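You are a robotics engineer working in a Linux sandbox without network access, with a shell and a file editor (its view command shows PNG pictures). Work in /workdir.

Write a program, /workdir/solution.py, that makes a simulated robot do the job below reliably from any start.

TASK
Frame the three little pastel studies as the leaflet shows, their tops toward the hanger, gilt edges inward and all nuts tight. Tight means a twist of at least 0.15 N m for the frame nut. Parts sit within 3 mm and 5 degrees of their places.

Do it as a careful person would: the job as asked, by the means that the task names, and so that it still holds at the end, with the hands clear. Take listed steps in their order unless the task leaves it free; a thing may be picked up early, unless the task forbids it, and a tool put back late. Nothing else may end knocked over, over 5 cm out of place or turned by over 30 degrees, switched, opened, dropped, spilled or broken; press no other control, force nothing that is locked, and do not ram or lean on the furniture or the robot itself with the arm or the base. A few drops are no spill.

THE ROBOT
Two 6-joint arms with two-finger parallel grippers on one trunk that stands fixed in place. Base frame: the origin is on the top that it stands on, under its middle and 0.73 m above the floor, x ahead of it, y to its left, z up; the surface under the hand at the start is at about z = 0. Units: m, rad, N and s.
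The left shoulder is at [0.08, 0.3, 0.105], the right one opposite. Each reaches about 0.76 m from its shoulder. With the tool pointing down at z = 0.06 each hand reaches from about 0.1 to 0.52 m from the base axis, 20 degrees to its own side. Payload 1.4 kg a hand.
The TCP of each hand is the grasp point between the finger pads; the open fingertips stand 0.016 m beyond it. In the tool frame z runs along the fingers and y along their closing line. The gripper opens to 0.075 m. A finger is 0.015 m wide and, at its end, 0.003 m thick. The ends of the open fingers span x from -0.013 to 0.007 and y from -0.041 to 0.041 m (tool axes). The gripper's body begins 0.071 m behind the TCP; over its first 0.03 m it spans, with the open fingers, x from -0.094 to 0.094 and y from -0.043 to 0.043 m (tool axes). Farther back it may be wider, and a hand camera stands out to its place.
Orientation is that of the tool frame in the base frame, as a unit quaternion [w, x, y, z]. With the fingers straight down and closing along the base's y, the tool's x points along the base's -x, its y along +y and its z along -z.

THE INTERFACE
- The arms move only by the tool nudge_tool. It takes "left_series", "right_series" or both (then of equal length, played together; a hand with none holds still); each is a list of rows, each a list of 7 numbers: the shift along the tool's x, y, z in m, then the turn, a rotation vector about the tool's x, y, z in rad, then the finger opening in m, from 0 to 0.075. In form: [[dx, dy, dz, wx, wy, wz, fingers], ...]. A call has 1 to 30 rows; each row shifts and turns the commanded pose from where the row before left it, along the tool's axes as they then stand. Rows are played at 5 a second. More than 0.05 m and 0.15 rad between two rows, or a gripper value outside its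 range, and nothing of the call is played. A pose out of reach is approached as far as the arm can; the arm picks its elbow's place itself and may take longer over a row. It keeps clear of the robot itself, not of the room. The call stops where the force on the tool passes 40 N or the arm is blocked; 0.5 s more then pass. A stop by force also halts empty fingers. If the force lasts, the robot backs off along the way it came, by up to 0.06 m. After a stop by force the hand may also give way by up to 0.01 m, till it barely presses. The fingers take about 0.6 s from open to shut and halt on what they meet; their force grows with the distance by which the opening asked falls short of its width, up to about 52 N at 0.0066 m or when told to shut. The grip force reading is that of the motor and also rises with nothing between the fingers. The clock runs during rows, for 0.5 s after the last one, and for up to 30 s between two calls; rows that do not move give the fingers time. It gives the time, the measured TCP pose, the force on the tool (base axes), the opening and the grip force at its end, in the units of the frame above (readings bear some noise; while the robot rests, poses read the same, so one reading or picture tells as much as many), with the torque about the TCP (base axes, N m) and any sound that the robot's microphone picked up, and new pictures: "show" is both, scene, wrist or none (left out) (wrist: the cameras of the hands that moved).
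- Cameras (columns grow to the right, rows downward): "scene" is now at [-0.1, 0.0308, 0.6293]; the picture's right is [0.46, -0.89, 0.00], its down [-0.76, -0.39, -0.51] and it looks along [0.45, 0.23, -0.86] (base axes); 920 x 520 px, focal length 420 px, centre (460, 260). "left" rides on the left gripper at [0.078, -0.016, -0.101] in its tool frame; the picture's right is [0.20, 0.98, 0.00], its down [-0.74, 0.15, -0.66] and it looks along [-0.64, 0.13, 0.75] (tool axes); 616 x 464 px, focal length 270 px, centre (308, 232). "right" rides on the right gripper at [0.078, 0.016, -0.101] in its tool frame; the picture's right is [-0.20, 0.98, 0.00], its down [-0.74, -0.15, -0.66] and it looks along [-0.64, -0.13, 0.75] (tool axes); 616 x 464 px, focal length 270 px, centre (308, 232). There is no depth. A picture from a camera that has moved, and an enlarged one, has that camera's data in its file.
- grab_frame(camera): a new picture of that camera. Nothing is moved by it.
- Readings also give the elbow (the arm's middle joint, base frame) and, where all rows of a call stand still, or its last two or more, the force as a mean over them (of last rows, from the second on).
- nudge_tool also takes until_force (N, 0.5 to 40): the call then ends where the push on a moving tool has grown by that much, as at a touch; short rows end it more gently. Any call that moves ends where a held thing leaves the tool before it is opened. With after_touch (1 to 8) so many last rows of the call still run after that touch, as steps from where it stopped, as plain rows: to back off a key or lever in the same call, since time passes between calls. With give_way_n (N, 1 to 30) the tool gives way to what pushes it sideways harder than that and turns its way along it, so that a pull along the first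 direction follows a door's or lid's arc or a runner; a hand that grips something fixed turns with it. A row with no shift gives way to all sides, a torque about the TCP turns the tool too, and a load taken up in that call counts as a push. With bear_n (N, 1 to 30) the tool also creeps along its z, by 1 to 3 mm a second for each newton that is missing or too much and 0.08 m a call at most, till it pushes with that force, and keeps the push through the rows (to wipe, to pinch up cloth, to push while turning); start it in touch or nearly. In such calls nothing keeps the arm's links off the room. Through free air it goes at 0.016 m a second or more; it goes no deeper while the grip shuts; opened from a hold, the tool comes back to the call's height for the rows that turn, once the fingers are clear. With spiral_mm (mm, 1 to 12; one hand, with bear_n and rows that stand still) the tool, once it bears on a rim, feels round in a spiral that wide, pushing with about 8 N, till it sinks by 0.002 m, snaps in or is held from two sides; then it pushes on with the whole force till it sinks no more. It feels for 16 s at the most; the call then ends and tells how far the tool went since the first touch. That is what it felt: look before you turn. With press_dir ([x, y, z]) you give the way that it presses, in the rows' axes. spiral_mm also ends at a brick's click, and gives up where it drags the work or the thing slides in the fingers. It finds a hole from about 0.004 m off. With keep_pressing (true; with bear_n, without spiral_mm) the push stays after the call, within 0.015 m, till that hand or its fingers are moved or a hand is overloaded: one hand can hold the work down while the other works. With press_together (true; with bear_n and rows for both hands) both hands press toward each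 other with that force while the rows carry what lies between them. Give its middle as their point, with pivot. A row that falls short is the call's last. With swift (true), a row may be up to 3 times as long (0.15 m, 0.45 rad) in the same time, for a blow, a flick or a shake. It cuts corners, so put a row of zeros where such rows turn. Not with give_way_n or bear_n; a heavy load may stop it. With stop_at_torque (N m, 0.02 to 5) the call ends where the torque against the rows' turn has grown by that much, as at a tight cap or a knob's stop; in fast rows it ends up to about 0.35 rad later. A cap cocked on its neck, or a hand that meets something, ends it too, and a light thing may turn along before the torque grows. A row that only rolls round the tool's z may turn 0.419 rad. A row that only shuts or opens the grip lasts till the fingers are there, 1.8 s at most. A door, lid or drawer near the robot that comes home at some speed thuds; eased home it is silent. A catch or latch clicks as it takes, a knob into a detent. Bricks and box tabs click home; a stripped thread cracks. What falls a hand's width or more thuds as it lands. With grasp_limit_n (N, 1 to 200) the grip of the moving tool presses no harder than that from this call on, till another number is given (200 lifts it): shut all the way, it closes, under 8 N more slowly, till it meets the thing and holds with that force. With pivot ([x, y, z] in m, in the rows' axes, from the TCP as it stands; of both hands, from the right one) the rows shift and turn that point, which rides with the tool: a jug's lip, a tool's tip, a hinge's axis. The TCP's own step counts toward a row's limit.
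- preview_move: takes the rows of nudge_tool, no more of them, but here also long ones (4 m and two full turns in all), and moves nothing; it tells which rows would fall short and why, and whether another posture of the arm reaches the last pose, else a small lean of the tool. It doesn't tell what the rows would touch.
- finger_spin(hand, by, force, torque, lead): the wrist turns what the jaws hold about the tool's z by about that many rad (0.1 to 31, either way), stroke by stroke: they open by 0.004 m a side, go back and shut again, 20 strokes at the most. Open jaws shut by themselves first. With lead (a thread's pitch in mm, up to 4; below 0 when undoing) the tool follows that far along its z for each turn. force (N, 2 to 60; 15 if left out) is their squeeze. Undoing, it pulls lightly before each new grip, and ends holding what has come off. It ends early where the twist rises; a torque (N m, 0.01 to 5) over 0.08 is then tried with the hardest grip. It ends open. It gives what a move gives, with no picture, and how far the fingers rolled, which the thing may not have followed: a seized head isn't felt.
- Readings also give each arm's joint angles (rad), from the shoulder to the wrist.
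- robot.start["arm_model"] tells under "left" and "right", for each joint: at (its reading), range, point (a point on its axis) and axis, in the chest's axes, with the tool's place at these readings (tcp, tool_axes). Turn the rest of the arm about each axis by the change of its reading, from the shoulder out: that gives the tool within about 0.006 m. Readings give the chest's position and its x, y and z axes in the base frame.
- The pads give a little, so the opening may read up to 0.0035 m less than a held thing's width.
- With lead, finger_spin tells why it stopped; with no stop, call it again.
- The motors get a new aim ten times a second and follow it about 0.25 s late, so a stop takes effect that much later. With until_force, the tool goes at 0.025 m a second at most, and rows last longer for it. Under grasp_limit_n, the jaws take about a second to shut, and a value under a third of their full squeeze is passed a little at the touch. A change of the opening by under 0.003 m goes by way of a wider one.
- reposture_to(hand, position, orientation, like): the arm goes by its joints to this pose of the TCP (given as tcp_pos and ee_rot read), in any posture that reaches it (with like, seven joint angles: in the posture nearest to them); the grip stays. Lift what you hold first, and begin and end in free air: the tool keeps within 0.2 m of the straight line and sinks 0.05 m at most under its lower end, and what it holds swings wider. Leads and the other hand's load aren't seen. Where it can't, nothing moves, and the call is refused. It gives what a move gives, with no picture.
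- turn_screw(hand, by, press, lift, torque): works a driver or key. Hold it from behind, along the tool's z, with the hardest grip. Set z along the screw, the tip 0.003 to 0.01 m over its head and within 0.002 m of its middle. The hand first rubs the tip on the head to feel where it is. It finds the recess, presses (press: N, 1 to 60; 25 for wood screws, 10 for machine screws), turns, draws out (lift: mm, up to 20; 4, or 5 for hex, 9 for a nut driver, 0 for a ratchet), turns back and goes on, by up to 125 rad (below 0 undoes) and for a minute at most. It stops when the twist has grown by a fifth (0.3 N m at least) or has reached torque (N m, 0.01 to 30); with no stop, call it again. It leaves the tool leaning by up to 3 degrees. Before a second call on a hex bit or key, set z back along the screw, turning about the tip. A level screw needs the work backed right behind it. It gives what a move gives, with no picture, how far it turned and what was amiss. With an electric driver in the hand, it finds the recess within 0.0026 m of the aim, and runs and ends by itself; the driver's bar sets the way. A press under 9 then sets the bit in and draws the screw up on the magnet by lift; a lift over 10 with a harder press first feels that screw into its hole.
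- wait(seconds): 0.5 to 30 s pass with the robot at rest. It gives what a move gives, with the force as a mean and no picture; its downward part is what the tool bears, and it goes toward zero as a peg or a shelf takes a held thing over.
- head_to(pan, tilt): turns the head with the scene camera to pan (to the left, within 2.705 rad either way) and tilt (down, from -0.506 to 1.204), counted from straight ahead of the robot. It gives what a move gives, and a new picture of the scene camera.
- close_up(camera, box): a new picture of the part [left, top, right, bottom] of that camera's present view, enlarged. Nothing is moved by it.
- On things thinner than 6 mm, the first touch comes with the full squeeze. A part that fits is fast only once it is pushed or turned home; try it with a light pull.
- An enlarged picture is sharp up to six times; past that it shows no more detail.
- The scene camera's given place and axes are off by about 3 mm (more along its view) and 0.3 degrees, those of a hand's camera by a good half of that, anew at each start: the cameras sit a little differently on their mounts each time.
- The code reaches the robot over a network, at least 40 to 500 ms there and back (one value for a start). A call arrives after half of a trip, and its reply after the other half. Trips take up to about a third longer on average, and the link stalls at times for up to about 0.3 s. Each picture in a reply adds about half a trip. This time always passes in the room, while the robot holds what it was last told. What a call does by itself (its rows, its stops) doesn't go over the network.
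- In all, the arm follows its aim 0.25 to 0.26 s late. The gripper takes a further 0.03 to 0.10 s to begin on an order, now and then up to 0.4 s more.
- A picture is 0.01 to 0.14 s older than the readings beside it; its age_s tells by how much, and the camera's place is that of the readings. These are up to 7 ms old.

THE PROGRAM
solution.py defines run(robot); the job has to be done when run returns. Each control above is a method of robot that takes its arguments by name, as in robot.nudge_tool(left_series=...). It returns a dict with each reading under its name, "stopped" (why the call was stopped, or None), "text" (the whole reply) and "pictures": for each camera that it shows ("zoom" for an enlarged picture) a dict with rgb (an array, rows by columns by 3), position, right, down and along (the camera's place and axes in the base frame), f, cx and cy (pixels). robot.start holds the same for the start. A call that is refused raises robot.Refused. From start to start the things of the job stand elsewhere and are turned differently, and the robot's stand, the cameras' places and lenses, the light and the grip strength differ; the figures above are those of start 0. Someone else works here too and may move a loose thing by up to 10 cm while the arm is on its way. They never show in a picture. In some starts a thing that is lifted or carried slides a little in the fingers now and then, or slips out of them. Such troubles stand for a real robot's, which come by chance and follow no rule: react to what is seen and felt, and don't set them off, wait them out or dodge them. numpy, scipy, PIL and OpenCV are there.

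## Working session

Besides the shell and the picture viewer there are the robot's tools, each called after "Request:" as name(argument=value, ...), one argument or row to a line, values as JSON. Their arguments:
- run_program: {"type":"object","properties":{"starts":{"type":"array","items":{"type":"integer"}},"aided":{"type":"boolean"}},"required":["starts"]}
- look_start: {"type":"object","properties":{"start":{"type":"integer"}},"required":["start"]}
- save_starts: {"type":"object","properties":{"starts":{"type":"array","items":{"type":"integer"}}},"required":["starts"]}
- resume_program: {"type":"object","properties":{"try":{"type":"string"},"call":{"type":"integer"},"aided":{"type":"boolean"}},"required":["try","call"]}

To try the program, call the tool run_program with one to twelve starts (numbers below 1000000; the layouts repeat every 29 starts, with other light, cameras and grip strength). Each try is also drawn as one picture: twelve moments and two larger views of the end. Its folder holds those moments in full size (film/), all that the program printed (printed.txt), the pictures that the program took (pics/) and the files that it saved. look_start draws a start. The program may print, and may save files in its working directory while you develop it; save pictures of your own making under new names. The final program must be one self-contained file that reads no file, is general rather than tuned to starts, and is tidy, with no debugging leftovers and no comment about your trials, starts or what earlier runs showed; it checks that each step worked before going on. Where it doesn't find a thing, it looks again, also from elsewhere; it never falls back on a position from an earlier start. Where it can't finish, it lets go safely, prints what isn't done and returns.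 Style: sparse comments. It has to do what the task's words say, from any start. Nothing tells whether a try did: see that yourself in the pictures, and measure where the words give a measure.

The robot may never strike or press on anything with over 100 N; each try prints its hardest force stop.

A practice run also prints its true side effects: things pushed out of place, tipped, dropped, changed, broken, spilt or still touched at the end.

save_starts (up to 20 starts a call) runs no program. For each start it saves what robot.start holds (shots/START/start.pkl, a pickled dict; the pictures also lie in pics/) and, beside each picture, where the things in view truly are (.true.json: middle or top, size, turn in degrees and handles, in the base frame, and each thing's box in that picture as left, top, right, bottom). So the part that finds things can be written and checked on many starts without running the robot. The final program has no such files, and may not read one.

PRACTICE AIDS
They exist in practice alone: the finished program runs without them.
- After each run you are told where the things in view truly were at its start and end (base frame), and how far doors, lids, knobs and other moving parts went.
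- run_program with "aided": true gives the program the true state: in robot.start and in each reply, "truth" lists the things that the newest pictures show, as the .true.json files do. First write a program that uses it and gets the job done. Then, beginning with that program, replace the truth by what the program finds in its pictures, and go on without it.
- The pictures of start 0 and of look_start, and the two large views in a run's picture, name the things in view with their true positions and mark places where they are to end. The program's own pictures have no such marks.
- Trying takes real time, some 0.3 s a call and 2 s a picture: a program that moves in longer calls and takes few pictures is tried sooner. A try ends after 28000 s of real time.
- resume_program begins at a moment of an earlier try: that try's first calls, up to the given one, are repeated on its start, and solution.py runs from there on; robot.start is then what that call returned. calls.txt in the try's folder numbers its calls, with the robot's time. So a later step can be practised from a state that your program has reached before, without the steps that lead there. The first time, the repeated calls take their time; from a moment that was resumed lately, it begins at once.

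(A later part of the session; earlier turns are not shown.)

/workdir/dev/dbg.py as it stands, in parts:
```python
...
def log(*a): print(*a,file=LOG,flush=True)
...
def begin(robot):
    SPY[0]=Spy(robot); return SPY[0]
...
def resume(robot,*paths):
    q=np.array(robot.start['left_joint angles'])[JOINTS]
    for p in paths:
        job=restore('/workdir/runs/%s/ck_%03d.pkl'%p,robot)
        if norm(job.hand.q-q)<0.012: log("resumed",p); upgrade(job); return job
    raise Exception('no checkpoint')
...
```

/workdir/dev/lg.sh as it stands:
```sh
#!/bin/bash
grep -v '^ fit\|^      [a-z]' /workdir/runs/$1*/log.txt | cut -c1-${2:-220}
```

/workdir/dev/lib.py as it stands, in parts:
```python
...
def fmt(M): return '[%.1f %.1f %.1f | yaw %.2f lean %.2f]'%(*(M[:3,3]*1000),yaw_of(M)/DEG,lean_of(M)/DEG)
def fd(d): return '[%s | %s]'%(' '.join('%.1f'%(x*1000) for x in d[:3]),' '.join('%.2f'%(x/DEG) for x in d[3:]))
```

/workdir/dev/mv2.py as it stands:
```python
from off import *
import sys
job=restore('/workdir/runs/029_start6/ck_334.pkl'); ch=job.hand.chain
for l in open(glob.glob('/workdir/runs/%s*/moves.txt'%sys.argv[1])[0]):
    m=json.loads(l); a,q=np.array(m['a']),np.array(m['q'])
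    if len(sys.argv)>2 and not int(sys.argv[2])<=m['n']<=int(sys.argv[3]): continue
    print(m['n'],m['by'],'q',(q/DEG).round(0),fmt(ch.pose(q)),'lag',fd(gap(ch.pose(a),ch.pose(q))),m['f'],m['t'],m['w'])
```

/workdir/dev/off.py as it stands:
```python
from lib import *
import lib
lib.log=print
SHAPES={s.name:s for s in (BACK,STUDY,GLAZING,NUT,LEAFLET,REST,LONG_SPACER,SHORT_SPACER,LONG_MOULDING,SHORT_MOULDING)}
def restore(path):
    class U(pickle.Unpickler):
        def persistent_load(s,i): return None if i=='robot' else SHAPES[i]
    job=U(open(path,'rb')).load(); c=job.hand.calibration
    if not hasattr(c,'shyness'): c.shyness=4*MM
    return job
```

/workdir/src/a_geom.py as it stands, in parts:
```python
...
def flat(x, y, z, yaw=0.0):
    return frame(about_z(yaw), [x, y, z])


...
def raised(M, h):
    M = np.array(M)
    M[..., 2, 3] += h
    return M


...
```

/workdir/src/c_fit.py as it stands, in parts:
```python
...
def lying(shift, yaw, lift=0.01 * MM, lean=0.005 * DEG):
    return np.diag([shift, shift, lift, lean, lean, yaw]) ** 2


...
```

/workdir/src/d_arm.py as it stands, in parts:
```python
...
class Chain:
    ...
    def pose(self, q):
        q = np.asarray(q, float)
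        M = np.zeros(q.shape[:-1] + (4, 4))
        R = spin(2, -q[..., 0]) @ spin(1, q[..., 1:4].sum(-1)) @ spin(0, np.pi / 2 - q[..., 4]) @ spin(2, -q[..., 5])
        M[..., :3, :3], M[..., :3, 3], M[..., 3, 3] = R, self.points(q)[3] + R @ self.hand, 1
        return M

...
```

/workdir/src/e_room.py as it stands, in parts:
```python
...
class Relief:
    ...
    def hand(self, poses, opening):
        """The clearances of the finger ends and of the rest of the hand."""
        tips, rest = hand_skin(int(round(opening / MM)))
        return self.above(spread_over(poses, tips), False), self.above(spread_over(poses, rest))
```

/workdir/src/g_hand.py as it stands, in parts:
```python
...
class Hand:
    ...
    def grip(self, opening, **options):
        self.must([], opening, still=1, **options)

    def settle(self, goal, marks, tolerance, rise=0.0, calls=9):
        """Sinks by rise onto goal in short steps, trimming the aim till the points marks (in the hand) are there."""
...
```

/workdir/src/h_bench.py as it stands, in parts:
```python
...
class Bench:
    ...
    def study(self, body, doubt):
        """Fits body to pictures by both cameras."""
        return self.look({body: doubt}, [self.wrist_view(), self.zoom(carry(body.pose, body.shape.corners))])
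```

```bash
cd /workdir; dev/lg.sh 039 330 | grep -v CHECK | sed 's/np.float64//g'
```

```text
resumed ('038_start6', 604)
stroke 0 nut [-124.7 67.9 49.5 | yaw -17.04 lean 0.03] 0.81 back [382.8 179.6 9.0 | yaw 56.63 lean 0.00]
    [((0.11), (0.8), None), ((0.14), (0.8), None), ((0.16), (0.5), None)] 0.0224
  truth [('frame back', [0.389, 0.168, 0.039], -124.0, 0)]
stroke 1 nut [-124.6 67.8 49.6 | yaw -17.04 lean 0.01] 0.77 back [381.6 179.8 9.0 | yaw 56.21 lean 0.00]
    [((0.08), (0.8), None), ((0.14), (0.8), None), ((0.15), (0.5), None)] 0.0224
  truth [('frame back', [0.389, 0.168, 0.039], -124.0, 0)]
stroke 2 nut [-124.6 67.7 48.5 | yaw -17.04 lean 0.01] 0.82 back [381.3 180.0 9.0 | yaw 56.05 lean 0.00]
    [((0.09), (0.8), None), ((0.08), (0.7), None), ((0.03), (0.3), None)] 0.0224
  truth [('frame back', [0.388, 0.169, 0.039], -124.0, 0)]
stroke 3 nut [-124.6 67.6 48.7 | yaw -17.04 lean 0.06] 0.81 back [380.5 180.4 9.0 | yaw 55.61 lean 0.00]
    [((0.13), (0.4), None), ((0.08), (0.5), None), ((0.11), (0.1), None)] 0.0224
  truth [('frame back', [0.387, 0.169, 0.039], -125.0, 0)]
stroke 4 nut [-124.9 67.8 49.1 | yaw -17.04 lean 0.13] 0.82 back [379.3 180.5 9.0 | yaw 55.18 lean 0.00]
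    [((0.12), (0.6), None), ((0.11), (0.5), None), ((0.13), (0.3), None)] 0.0224
  truth [('frame back', [0.387, 0.169, 0.039], -125.0, 0)]
stroke 5 nut [-125.0 67.9 49.2 | yaw -17.04 lean 0.19] 0.84 back [378.9 180.7 9.0 | yaw 54.98 lean 0.01]
    [((0.17), (0.9), None), ((0.14), (0.8), None), ((0.11), (0.8), None)] 0.0224
  truth [('frame back', [0.386, 0.169, 0.039], -125.0, 0)]
stroke 6 nut [-125.0 68.1 48.7 | yaw -17.04 lean 0.25] 0.87 back [378.0 181.0 9.0 | yaw 54.63 lean 0.01]
    [((0.12), (0.5), None), ((0.03), (0.5), None), ((0.13), (0.2), None)] 0.0224
  truth [('frame back', [0.384, 0.17, 0.039], -126.0, 0)]
stroke 7 nut [-125.0 68.2 48.5 | yaw -17.04 lean 0.32] 0.81 back [376.6 181.5 9.0 | yaw 54.05 lean 0.01]
    [((0.15), (0.4), None), ((0.07), (0.7), None), ((0.13), (0.4), None)] 0.0224
  truth [('frame back', [0.384, 0.17, 0.039], -126.0, 0)]
stroke 8 nut [-124.9 68.2 48.0 | yaw -17.04 lean 0.36] 0.82 back [375.8 182.0 9.0 | yaw 53.68 lean 0.01]
    [((0.15), (0.8), None), ((0.11), (0.4), None), ((0.08), (0.5), None)] 0.0224
  truth [('frame back', [0.383, 0.17, 0.039], -127.0, 0)]
stroke 9 nut [-124.8 68.0 47.3 | yaw -17.04 lean 0.36] 0.83 back [375.3 182.3 9.0 | yaw 53.35 lean 0.01]
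    [((0.15), (0.8), None), ((0.15), (1.0), None), ((0.14), (0.5), None)] 0.0224
  truth [('frame back', [0.382, 0.171, 0.039], -127.0, 0)]
stroke 10 nut [-124.8 68.2 47.0 | yaw -17.04 lean 0.37] 0.81 back [374.4 182.7 9.0 | yaw 52.96 lean 0.01]
    [((0.09), (0.8), None), ((0.05), (0.8), None), ((0.11), (0.4), None)] 0.0224
  truth [('frame back', [0.382, 0.171, 0.039], -127.0, 0)]
stroke 11 nut [-124.7 68.1 46.4 | yaw -17.04 lean 0.38] 0.81 back [374.0 183.2 9.0 | yaw 52.68 lean 0.01]
   #741 nudge_tool stopped= stopped in row 5 (left hand): the torque grew by the amount asked; the commanded pose is now the measured one stopped in row 5 (left hand): the torque grew by the amount asked; the commanded pose is now the measured one
    [((0.29), (2.4), None), ((-0.05), (38.4), 'stopped in row 5 (left hand): the torque grew by the amount asked; the commanded pose is now the measured one')] 0.0224
  truth [('frame back', [0.381, 0.171, 0.039], -127.0, 0)]
```

```bash
cd /workdir; ls runs/039_start6 | grep ck_ | tr '\n' ' '; tail -16 runs/039_start6/calls.txt | cut -c1-150; cd dev; python3 mv2.py 039 720 760 | cut -c1-190
```

```text
ck_616.pkl ck_629.pkl ck_641.pkl ck_652.pkl ck_663.pkl ck_674.pkl ck_685.pkl ck_696.pkl ck_708.pkl ck_720.pkl ck_731.pkl ck_741.pkl 726 943.5 s grab_frame
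727 943.6 s close_up
728 944.7 s nudge_tool
729 947.9 s nudge_tool
730 950.2 s nudge_tool
731 952.6 s nudge_tool
732 953.6 s nudge_tool
733 960.0 s nudge_tool
734 960.0 s grab_frame
735 960.2 s close_up
736 961.7 s nudge_tool
737 961.8 s grab_frame
738 961.9 s close_up
739 963.4 s nudge_tool
740 968.1 s nudge_tool
741 970.5 s nudge_tool
720 <module>/_run_code q [ 61.  -6. 119.  59.  90. -84.] [228.5 85.6 89.2 | yaw 24.94 lean 171.71] lag [-1.0 1.9 0.5 | -0.30 0.51 0.41] [-1.4, 2.4, -0.7] [-0.13, 0.1, 0.14] 0.0224
721 grip/run q [ 61.  -7. 120.  59.  90. -84.] [228.6 84.8 89.4 | yaw 26.53 lean 171.37] lag [-0.9 1.1 0.7 | -0.52 0.21 0.03] [1.3, -1.9, 0.9] [0.0, 0.05, -0.02] 0.0333
722 go/run q [ 40.  -6. 119.  58.  91.  75.] [239.3 96.4 88.0 | yaw -101.98 lean 170.68] lag [0.0 1.3 -0.8 | -0.42 0.02 -0.55] [1.6, -1.5, 0.5] [0.02, 0.05, 0.0] 0.0333
725 settle/run q [ 40.  -6. 119.  58.  91.  75.] [238.3 97.5 88.0 | yaw -101.50 lean 170.73] lag [0.1 0.8 0.3 | -0.39 0.03 -0.22] [0.7, 0.3, -0.1] [0.02, 0.01, 0.0] 0.0333
728 grip/run q [ 40.  -6. 119.  58.  91.  75.] [238.1 97.8 87.9 | yaw -101.44 lean 170.73] lag [-0.1 1.1 0.2 | -0.38 0.03 -0.28] [0.3, -0.8, 0.0] [0.16, 0.09, 0.0] 0.0224
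729 <module>/_run_code q [ 46.   1. 113.  57.  90.  21.] [235.8 93.9 84.1 | yaw -64.11 lean 170.56] lag [-0.9 0.5 1.5 | -0.81 0.00 0.69] [0.8, -0.4, 2.0] [0.04, 0.06, 0.09] 0.0224
730 <module>/_run_code q [ 56.   1. 112.  58.  90. -29.] [231.2 87.9 84.8 | yaw -24.83 lean 171.20] lag [-1.5 0.2 1.2 | -0.52 0.36 0.68] [2.5, -1.3, 1.5] [-0.02, 0.19, 0.05] 0.0224
731 <module>/_run_code q [ 61.  -7. 120.  59.  90. -84.] [227.4 86.7 90.0 | yaw 21.75 lean 171.60] lag [-0.7 1.8 1.3 | -0.51 0.66 0.25] [-0.3, 0.4, -1.2] [-0.03, 0.05, 0.11] 0.0224
732 grip/run q [ 61.  -7. 120.  59.  91. -84.] [227.6 86.7 90.2 | yaw 29.86 lean 171.58] lag [-0.5 1.8 1.5 | -0.21 0.13 0.11] [2.1, -1.2, 1.1] [0.01, 0.05, 0.06] 0.0333
733 go/run q [ 40.  -6. 119.  58.  91.  75.] [238.1 97.5 89.2 | yaw -101.21 lean 170.85] lag [0.3 0.9 1.0 | -0.45 -0.02 -0.38] [2.3, -1.4, 0.4] [0.0, 0.0, -0.03] 0.0333
736 settle/run q [ 40.  -7. 119.  58.  91.  75.] [237.1 97.8 88.9 | yaw -101.61 lean 170.73] lag [0.2 0.3 1.5 | -0.58 -0.11 -0.21] [1.8, -2.1, 1.7] [0.02, 0.01, -0.06] 0.0333
739 grip/run q [ 40.  -7. 119.  58.  91.  75.] [236.9 98.3 88.7 | yaw -101.30 lean 170.79] lag [0.0 0.8 1.3 | -0.53 -0.08 -0.20] [-0.1, -0.8, 0.1] [0.09, 0.06, 0.01] 0.0224
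740 <module>/_run_code q [ 46.  -0. 113.  57.  90.  22.] [235.0 94.8 84.9 | yaw -68.39 lean 170.28] lag [-1.0 0.3 2.3 | -1.37 0.15 2.26] [-1.3, -1.7, 2.4] [0.2, 0.01, 0.29] 0.0224
741 <module>/_run_code q [ 50.   1. 112.  58.  90.   2.] [233.4 92.4 85.0 | yaw -53.04 lean 170.51] lag [0.0 0.0 0.0 | 0.00 0.00 0.00] [1.4, -0.1, 0.7] [0.0, 0.09, -0.05] 0.0224
```

```bash
cd /workdir; cat > solution.py <<'EOF'
import sys; sys.path.insert(0,'/workdir/dev')
from dbg import *
def run(robot):
    robot=begin(robot)
    job=resume(robot,('039_start6',731))
    b=job.bench; hand=job.hand; plan=job.plan
    part,slot,place=job.part,job.slot,job.pl
    hold=job.hold
    def at(a,h): return raised(b.back.pose@place@flat(0,0,0,-a*DEG),h)@inv(hold)
    hand.grip(33*MM)
    hand.go([at(a,3*MM) for a in np.arange(160,-1,-20)],still=2)
    b.study(b.back,lying(2*MM,2*DEG))
    hand.settle(at(0,2*MM),PAD[None],1*MM,0,3)
    hand.grip(0)
    for a in [20,30,40,50]+list(range(56,180,6)):
        hand.go([at(a,1*MM)])
        log(a,hand.torque,hand.force,fd(gap(at(a,1*MM),hand.pose)))
        if a%24==8:
            b.study(b.back,lying(2*MM,3*DEG)); log('   back',fmt(b.back.pose))
    hand.grip(33*MM)
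    hand.go([raised(hand.pose,40*MM)])
    b.study(b.back,lying(4*MM,4*DEG))
    hand.go([raised(hand.pose,20*MM)@flat(0,0,0,-150*DEG)])
    b.study(b.back,lying(4*MM,4*DEG))
    for t in robot.truth: 
        if 'nut' in t['name']: log(t)
EOF
```

```text
(no output)
```

Request:
resume_program(
  try="039_start6",
  call=731,
  aided=true,
)

```text
start 6: the program ran to its end; ended at 998 s after 51 calls; force stops 0; side effects: none; picture: runs/040_start6/film.png
truly, at the start (base frame, m): frame back middle [0.519, 0.138, 0.039], turned 178.0 degrees; little hill study middle [0.412, 0.295, 0.017], turned 178.0 degrees; little birch study middle [0.568, 0.289, 0.017], turned 178.0 degrees; little pear study middle [0.49, 0.292, 0.017], turned 178.0 degrees; long spacer middle [0.755, 0.298, 0.018], turned 178.0 degrees; short spacer middle [0.224, 0.08, 0.018], turned -92.0 degrees; long moulding middle [0.339, 0.141, 0.016], turned -92.0 degrees; short moulding middle [0.231, 0.25, 0.016], turned -92.0 degrees; long spacer middle [0.753, 0.25, 0.018], turned 178.0 degrees; short spacer middle [0.169, 0.082, 0.018], turned -92.0 degrees; long moulding middle [0.283, 0.143, 0.016], turned -92.0 degrees; short moulding middle [0.176, 0.252, 0.016], turned -92.0 degrees; glazing sheet middle [0.765, 0.025, 0.036], turned -92.0 degrees; frame nut middle [0.766, 0.2, 0.016], turned 178.0 degrees; frame nut middle [0.706, 0.202, 0.016], turned 178.0 degrees; frame nut middle [0.345, 0.316, 0.016], turned 178.0 degrees
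truly, at the end (base frame, m): frame back middle [0.381, 0.067, 0.039], turned -172.0 degrees; little hill study middle [0.453, 0.089, 0.026], turned -172.0 degrees; little birch study middle [0.379, 0.078, 0.026], turned -172.0 degrees; little pear study middle [0.307, 0.068, 0.026], turned -172.0 degrees; long spacer middle [0.389, 0.011, 0.03], turned -172.0 degrees; short spacer middle [0.504, 0.096, 0.03], turned -82.0 degrees; long moulding middle [0.389, 0.012, 0.049], turned 8.0 degrees; short moulding middle [0.256, 0.06, 0.049], turned -82.0 degrees; long spacer middle [0.37, 0.146, 0.03], turned -172.0 degrees; short spacer middle [0.255, 0.061, 0.03], turned -82.0 degrees; long moulding middle [0.37, 0.146, 0.049], turned -172.0 degrees; short moulding middle [0.503, 0.097, 0.049], turned 98.0 degrees; glazing sheet middle [0.38, 0.079, 0.04], turned -172.0 degrees; frame nut middle [0.345, 0.316, 0.016], turned 178.0 degrees; frame nut middle [0.246, 0.128, 0.063], turned 67.0 degrees; framing leaflet middle [0.448, -0.118, 0.142], turned -179.0 degrees
```

```bash
cd /workdir; dev/lg.sh 040 400
```

```text
resumed ('039_start6', 731)
20 [-0.05  0.    0.03] [-4.1  5.5  0.5] [-0.8 0.2 1.6 | -0.43 -0.57 1.48]
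30 [0.19 0.04 0.14] [-1.5  2.6  1.3] [-1.1 -0.3 1.7 | -0.68 -0.17 1.32]
40 [0.37 0.16 0.13] [0.7 0.2 1.8] [-0.7 -0.4 1.7 | -0.67 -0.24 1.73]
50 [0.37 0.11 0.22] [ 2.8 -2.   4. ] [-0.8 -0.5 1.5 | -0.65 -0.17 2.26]
56 [-0.32  0.13  0.35] [-2.8  6.1  0. ] [-1.0 -0.4 1.6 | -0.52 -0.32 2.20]
   back [373.9 183.3 9.0 | yaw 52.66 lean 0.01]
62 [-0.17  0.06  0.24] [-0.5  4.   1. ] [0.6 -0.2 1.7 | -0.78 -0.37 2.56]
68 [0.05 0.07 0.4 ] [ 2.5 -1.3  2.9] [0.4 -1.0 1.9 | -0.60 -0.76 2.99]
74 [-0.23  0.02  0.31] [-1.2  2.9 -0.2] [-0.2 -0.5 1.7 | -0.54 -0.75 3.11]
80 [ 0.37 -0.16  0.6 ] [ 1.5 -5.3  3.5] [0.2 -1.1 1.7 | -0.57 -0.65 3.45]
   back [374.0 183.2 9.0 | yaw 52.53 lean 0.01]
86 [ 0.01 -0.1   0.49] [-1.2  2.6  1. ] [-0.1 0.2 2.4 | -0.51 -0.58 3.96]
92 [-0.08 -0.02  0.48] [-1.5  2.2  0.2] [-0.6 0.4 2.7 | -0.25 -0.59 4.16]
98 [ 0.16 -0.1   0.36] [ 1.8 -3.8  5. ] [-1.0 1.1 2.9 | -0.07 -0.61 3.03]
104 [ 0.01 -0.06  0.17] [ 0.8 -2.3  3.4] [-0.3 0.7 2.6 | 0.03 -0.63 1.89]
   back [373.8 183.2 9.0 | yaw 52.52 lean 0.01]
110 [-0.02 -0.21  0.54] [-2.8  2.1  1.2] [-0.7 0.2 2.0 | 0.09 -0.41 3.62]
116 [0.04 0.16 0.57] [ 1.5 -2.3  4.8] [-0.5 0.1 2.1 | -0.33 -0.90 4.28]
122 [-0.06  0.47  0.42] [ 4.9 -3.7  5.5] [-0.0 0.9 2.3 | 0.03 -0.81 4.47]
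128 [0.23 0.25 0.57] [ 2.  -5.3  4.4] [0.5 1.6 2.0 | 0.04 -0.96 3.68]
   back [373.0 184.1 9.0 | yaw 52.42 lean 0.01]
134 [-0.13 -0.15  0.44] [-0.8 -0.3  2.3] [-0.4 2.0 2.4 | 0.00 -0.90 3.46]
140 [0.18 0.67 0.58] [ 6.7 -5.3  5.4] [0.9 3.0 2.2 | 0.11 -1.16 4.04]
146 [-0.1   0.51  0.67] [ 5.5 -3.1  4.6] [1.7 3.5 2.2 | 0.30 -1.35 5.17]
152 [-0.15  0.06  0.48] [ 3.2 -1.5  3.7] [2.0 4.2 2.3 | 0.46 -1.54 4.13]
   back [373.4 183.2 9.0 | yaw 52.14 lean 0.01]
158 [-0.4  -0.21  0.66] [-0.5 -0.5 -0.6] [3.2 4.6 2.2 | 0.24 -1.37 5.13]
164 [-0.35 -0.06  0.54] [1.7 0.4 1.6] [4.0 4.4 2.0 | 0.34 -1.57 5.39]
170 [-0.23 -0.1   0.61] [-0.9  3.3  0.1] [3.8 5.1 1.9 | 0.31 -1.57 4.36]
176 [-0.27 -0.12  0.83] [ 0.4 -0.6  0.9] [3.5 5.8 2.0 | 0.14 -1.66 5.44]
   back [375.0 179.4 9.0 | yaw 48.34 lean 0.01]
{'name': 'frame nut', 'centre': [0.766, 0.2, 0.016], 'size': [0.024, 0.024, 0.014], 'yaw': 178.0, 'tilt': 0, 'foot_top_z': [0.009, 0.023]}
{'name': 'frame nut', 'centre': [0.706, 0.202, 0.016], 'size': [0.024, 0.024, 0.014], 'yaw': 178.0, 'tilt': 0, 'foot_top_z': [0.009, 0.023]}
{'name': 'frame nut', 'centre': [0.345, 0.316, 0.016], 'size': [0.024, 0.024, 0.014], 'yaw': 178.0, 'tilt': 0, 'foot_top_z': [0.009, 0.023]}
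```

```bash
cd /workdir; grep 'fit#' runs/040_start6/log.txt | grep 'reach' | cut -c1-170 | head -20; for d in runs/0{10,11,12,13,14,15,21,25,33,36,37,38,39,40}_*; do echo $d $(stat -c %y $d/solution.py | cut -c12-19) $(ls -tr $d/* -d | head -1 | xargs stat -c %y | cut -c12-19) $(stat -c %y $d/film.png | cut -c12-19) $(tail -1 $d/calls.txt | cut -c1-20) pics $(ls $d/pics | grep -c png); done
```

```text
 fit#735 look reach 21 bbac:0.86/47 lmou:0.99/65 lmou:0.80/72 smou:0.76/117 bbir:0.87/21 ppea:0.91/24 nnut:0.82/31 nnut:0.79/8 rres:0.86/28
 fit#735 look reach 13 bbac:0.90/81 lmou:0.98/101 lmou:0.83/141 smou:0.75/194 bbir:0.90/21 ppea:0.94/35 nnut:0.78/59 nnut:0.81/8 rres:0.89/29
 fit#745 look reach 20 bbac:0.89/55 lmou:1.00/145 smou:0.68/33 smou:0.62/91 sspa:0.00/13 hhil:0.91/20 ppea:0.94/14 nnut:0.75/24 nnut:1.00/20
 fit#745 look reach 18 bbac:0.91/102 lmou:1.00/176 lmou:0.94/21 smou:0.72/114 smou:0.62/91 sspa:0.00/13 hhil:0.91/20 ppea:0.94/14 nnut:0.79/29 nnut:1.00/20
 fit#751 look reach 20 bbac:0.97/63 lspa:0.00/17 lmou:0.99/149 lmou:0.97/85 smou:0.68/64 smou:0.71/76 sspa:0.03/16 hhil:0.86/48 bbir:0.88/35 nnut:0.88/23 nnut:0.79/9 nnut
 fit#751 look reach 18 bbac:0.95/104 lspa:0.00/17 lmou:0.99/175 lmou:0.97/94 smou:0.70/118 smou:0.71/76 sspa:0.03/16 hhil:0.86/48 bbir:0.88/35 nnut:0.87/27 nnut:0.78/9 nn
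 fit#757 look reach 20 bbac:0.91/56 lspa:0.00/29 lmou:0.98/112 lmou:0.74/132 smou:0.45/27 hhil:0.79/30 bbir:0.93/52 ppea:0.95/27 nnut:0.92/22 rres:0.90/62
 fit#757 look reach 18 bbac:0.93/86 lspa:0.00/29 lmou:0.99/160 lmou:0.74/132 smou:0.54/49 hhil:0.79/30 bbir:0.93/52 ppea:0.96/30 nnut:0.92/22 rres:0.90/62
 fit#763 look reach 21 bbac:0.45/46 lspa:0.00/28 lmou:0.99/103 lmou:0.79/125 smou:0.64/24 bbir:0.98/54 ppea:0.88/40 nnut:0.94/21 rres:0.17/21
 fit#763 look reach 18 bbac:0.45/67 lspa:0.00/28 lmou:0.90/126 lmou:0.81/124 smou:0.69/32 bbir:0.98/54 ppea:0.89/40 nnut:0.95/22 rres:0.15/21
 fit#769 look reach 21 bbac:0.24/36 lspa:0.09/17 lmou:0.15/74 lmou:0.32/68 smou:0.22/119 bbir:0.47/34 ppea:0.53/53 nnut:0.37/21
 fit#769 look reach 18 bbac:0.25/46 lspa:0.00/17 lmou:0.15/73 lmou:0.34/68 smou:0.21/117 bbir:0.50/33 ppea:0.45/53 nnut:0.36/21
 fit#775 look reach 21 bbac:0.26/22 lmou:0.04/58 lmou:0.31/53 smou:0.22/130 ppea:0.45/76 nnut:0.37/21
 fit#775 look reach 18 bbac:0.29/26 lmou:0.03/57 lmou:0.30/62 smou:0.20/130 bbir:0.31/12 ppea:0.52/62 nnut:0.85/21
 fit#779 look reach 20 bbac:0.29/22 lmou:0.07/53 lmou:0.32/69 smou:0.23/140 ppea:0.40/62 nnut:0.51/27
 fit#779 look reach 26 bbac:0.28/10 lmou:0.05/52 lmou:0.30/73 smou:0.21/142 ppea:0.50/62 nnut:0.85/27
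 fit#782 look reach 19 bbac:0.21/41 lmou:0.21/54 lmou:0.12/57 smou:0.24/118 hhil:0.14/19 bbir:0.30/27 ppea:0.42/37 nnut:0.17/26 nnut:0.98/12 rres:0.86/12
 fit#782 look reach 26 bbac:0.16/104 lmou:0.16/98 lmou:0.18/141 smou:0.25/218 hhil:0.12/19 bbir:0.28/28 ppea:0.49/57 nnut:0.15/26 nnut:0.99/20 rres:0.86/12
runs/010_start6 12:51:37 00:00:00 00:00:00 68 107.6 s nudge_too pics 1
runs/011_start6 12:54:13 00:00:00 00:00:00 60 138.4 s nudge_too pics 1
runs/012_start0 13:04:52 00:00:00 00:00:00 87 134.0 s close_up pics 34
runs/012_start6 13:04:52 00:00:00 00:00:00 87 104.4 s close_up pics 32
runs/013_start0 13:16:56 00:00:00 00:00:00 191 257.8 s close_up pics 63
runs/013_start14 13:16:56 00:00:00 00:00:00 178 179.7 s close_up pics 63
runs/013_start6 13:16:56 00:00:00 00:00:00 132 146.8 s close_up pics 51
runs/014_start6 13:25:10 00:00:00 00:00:00 156 163.3 s nudge_to pics 15
runs/015_start6 13:38:26 00:00:00 00:00:00 146 156.3 s grab_fra pics 8
runs/021_start6 14:24:13 00:00:00 00:00:00 217 254.3 s close_up pics 39
runs/025_start6 15:25:05 00:00:00 00:00:00 322 380.4 s close_up pics 61
runs/033_start6 15:59:06 00:00:00 00:00:00 514 649.8 s nudge_to pics 74
runs/036_start6 17:16:57 00:00:00 00:00:00 554 699.6 s close_up pics 21
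runs/037_start6 17:29:18 00:00:00 00:00:00 590 788.9 s close_up pics 19
runs/038_start6 17:39:03 00:00:00 00:00:00 609 748.4 s close_up pics 25
runs/039_start6 17:43:10 00:00:00 00:00:00 741 970.5 s nudge_to pics 49
runs/040_start6 17:58:06 00:00:00 00:00:00 782 997.5 s close_up pics 18
```

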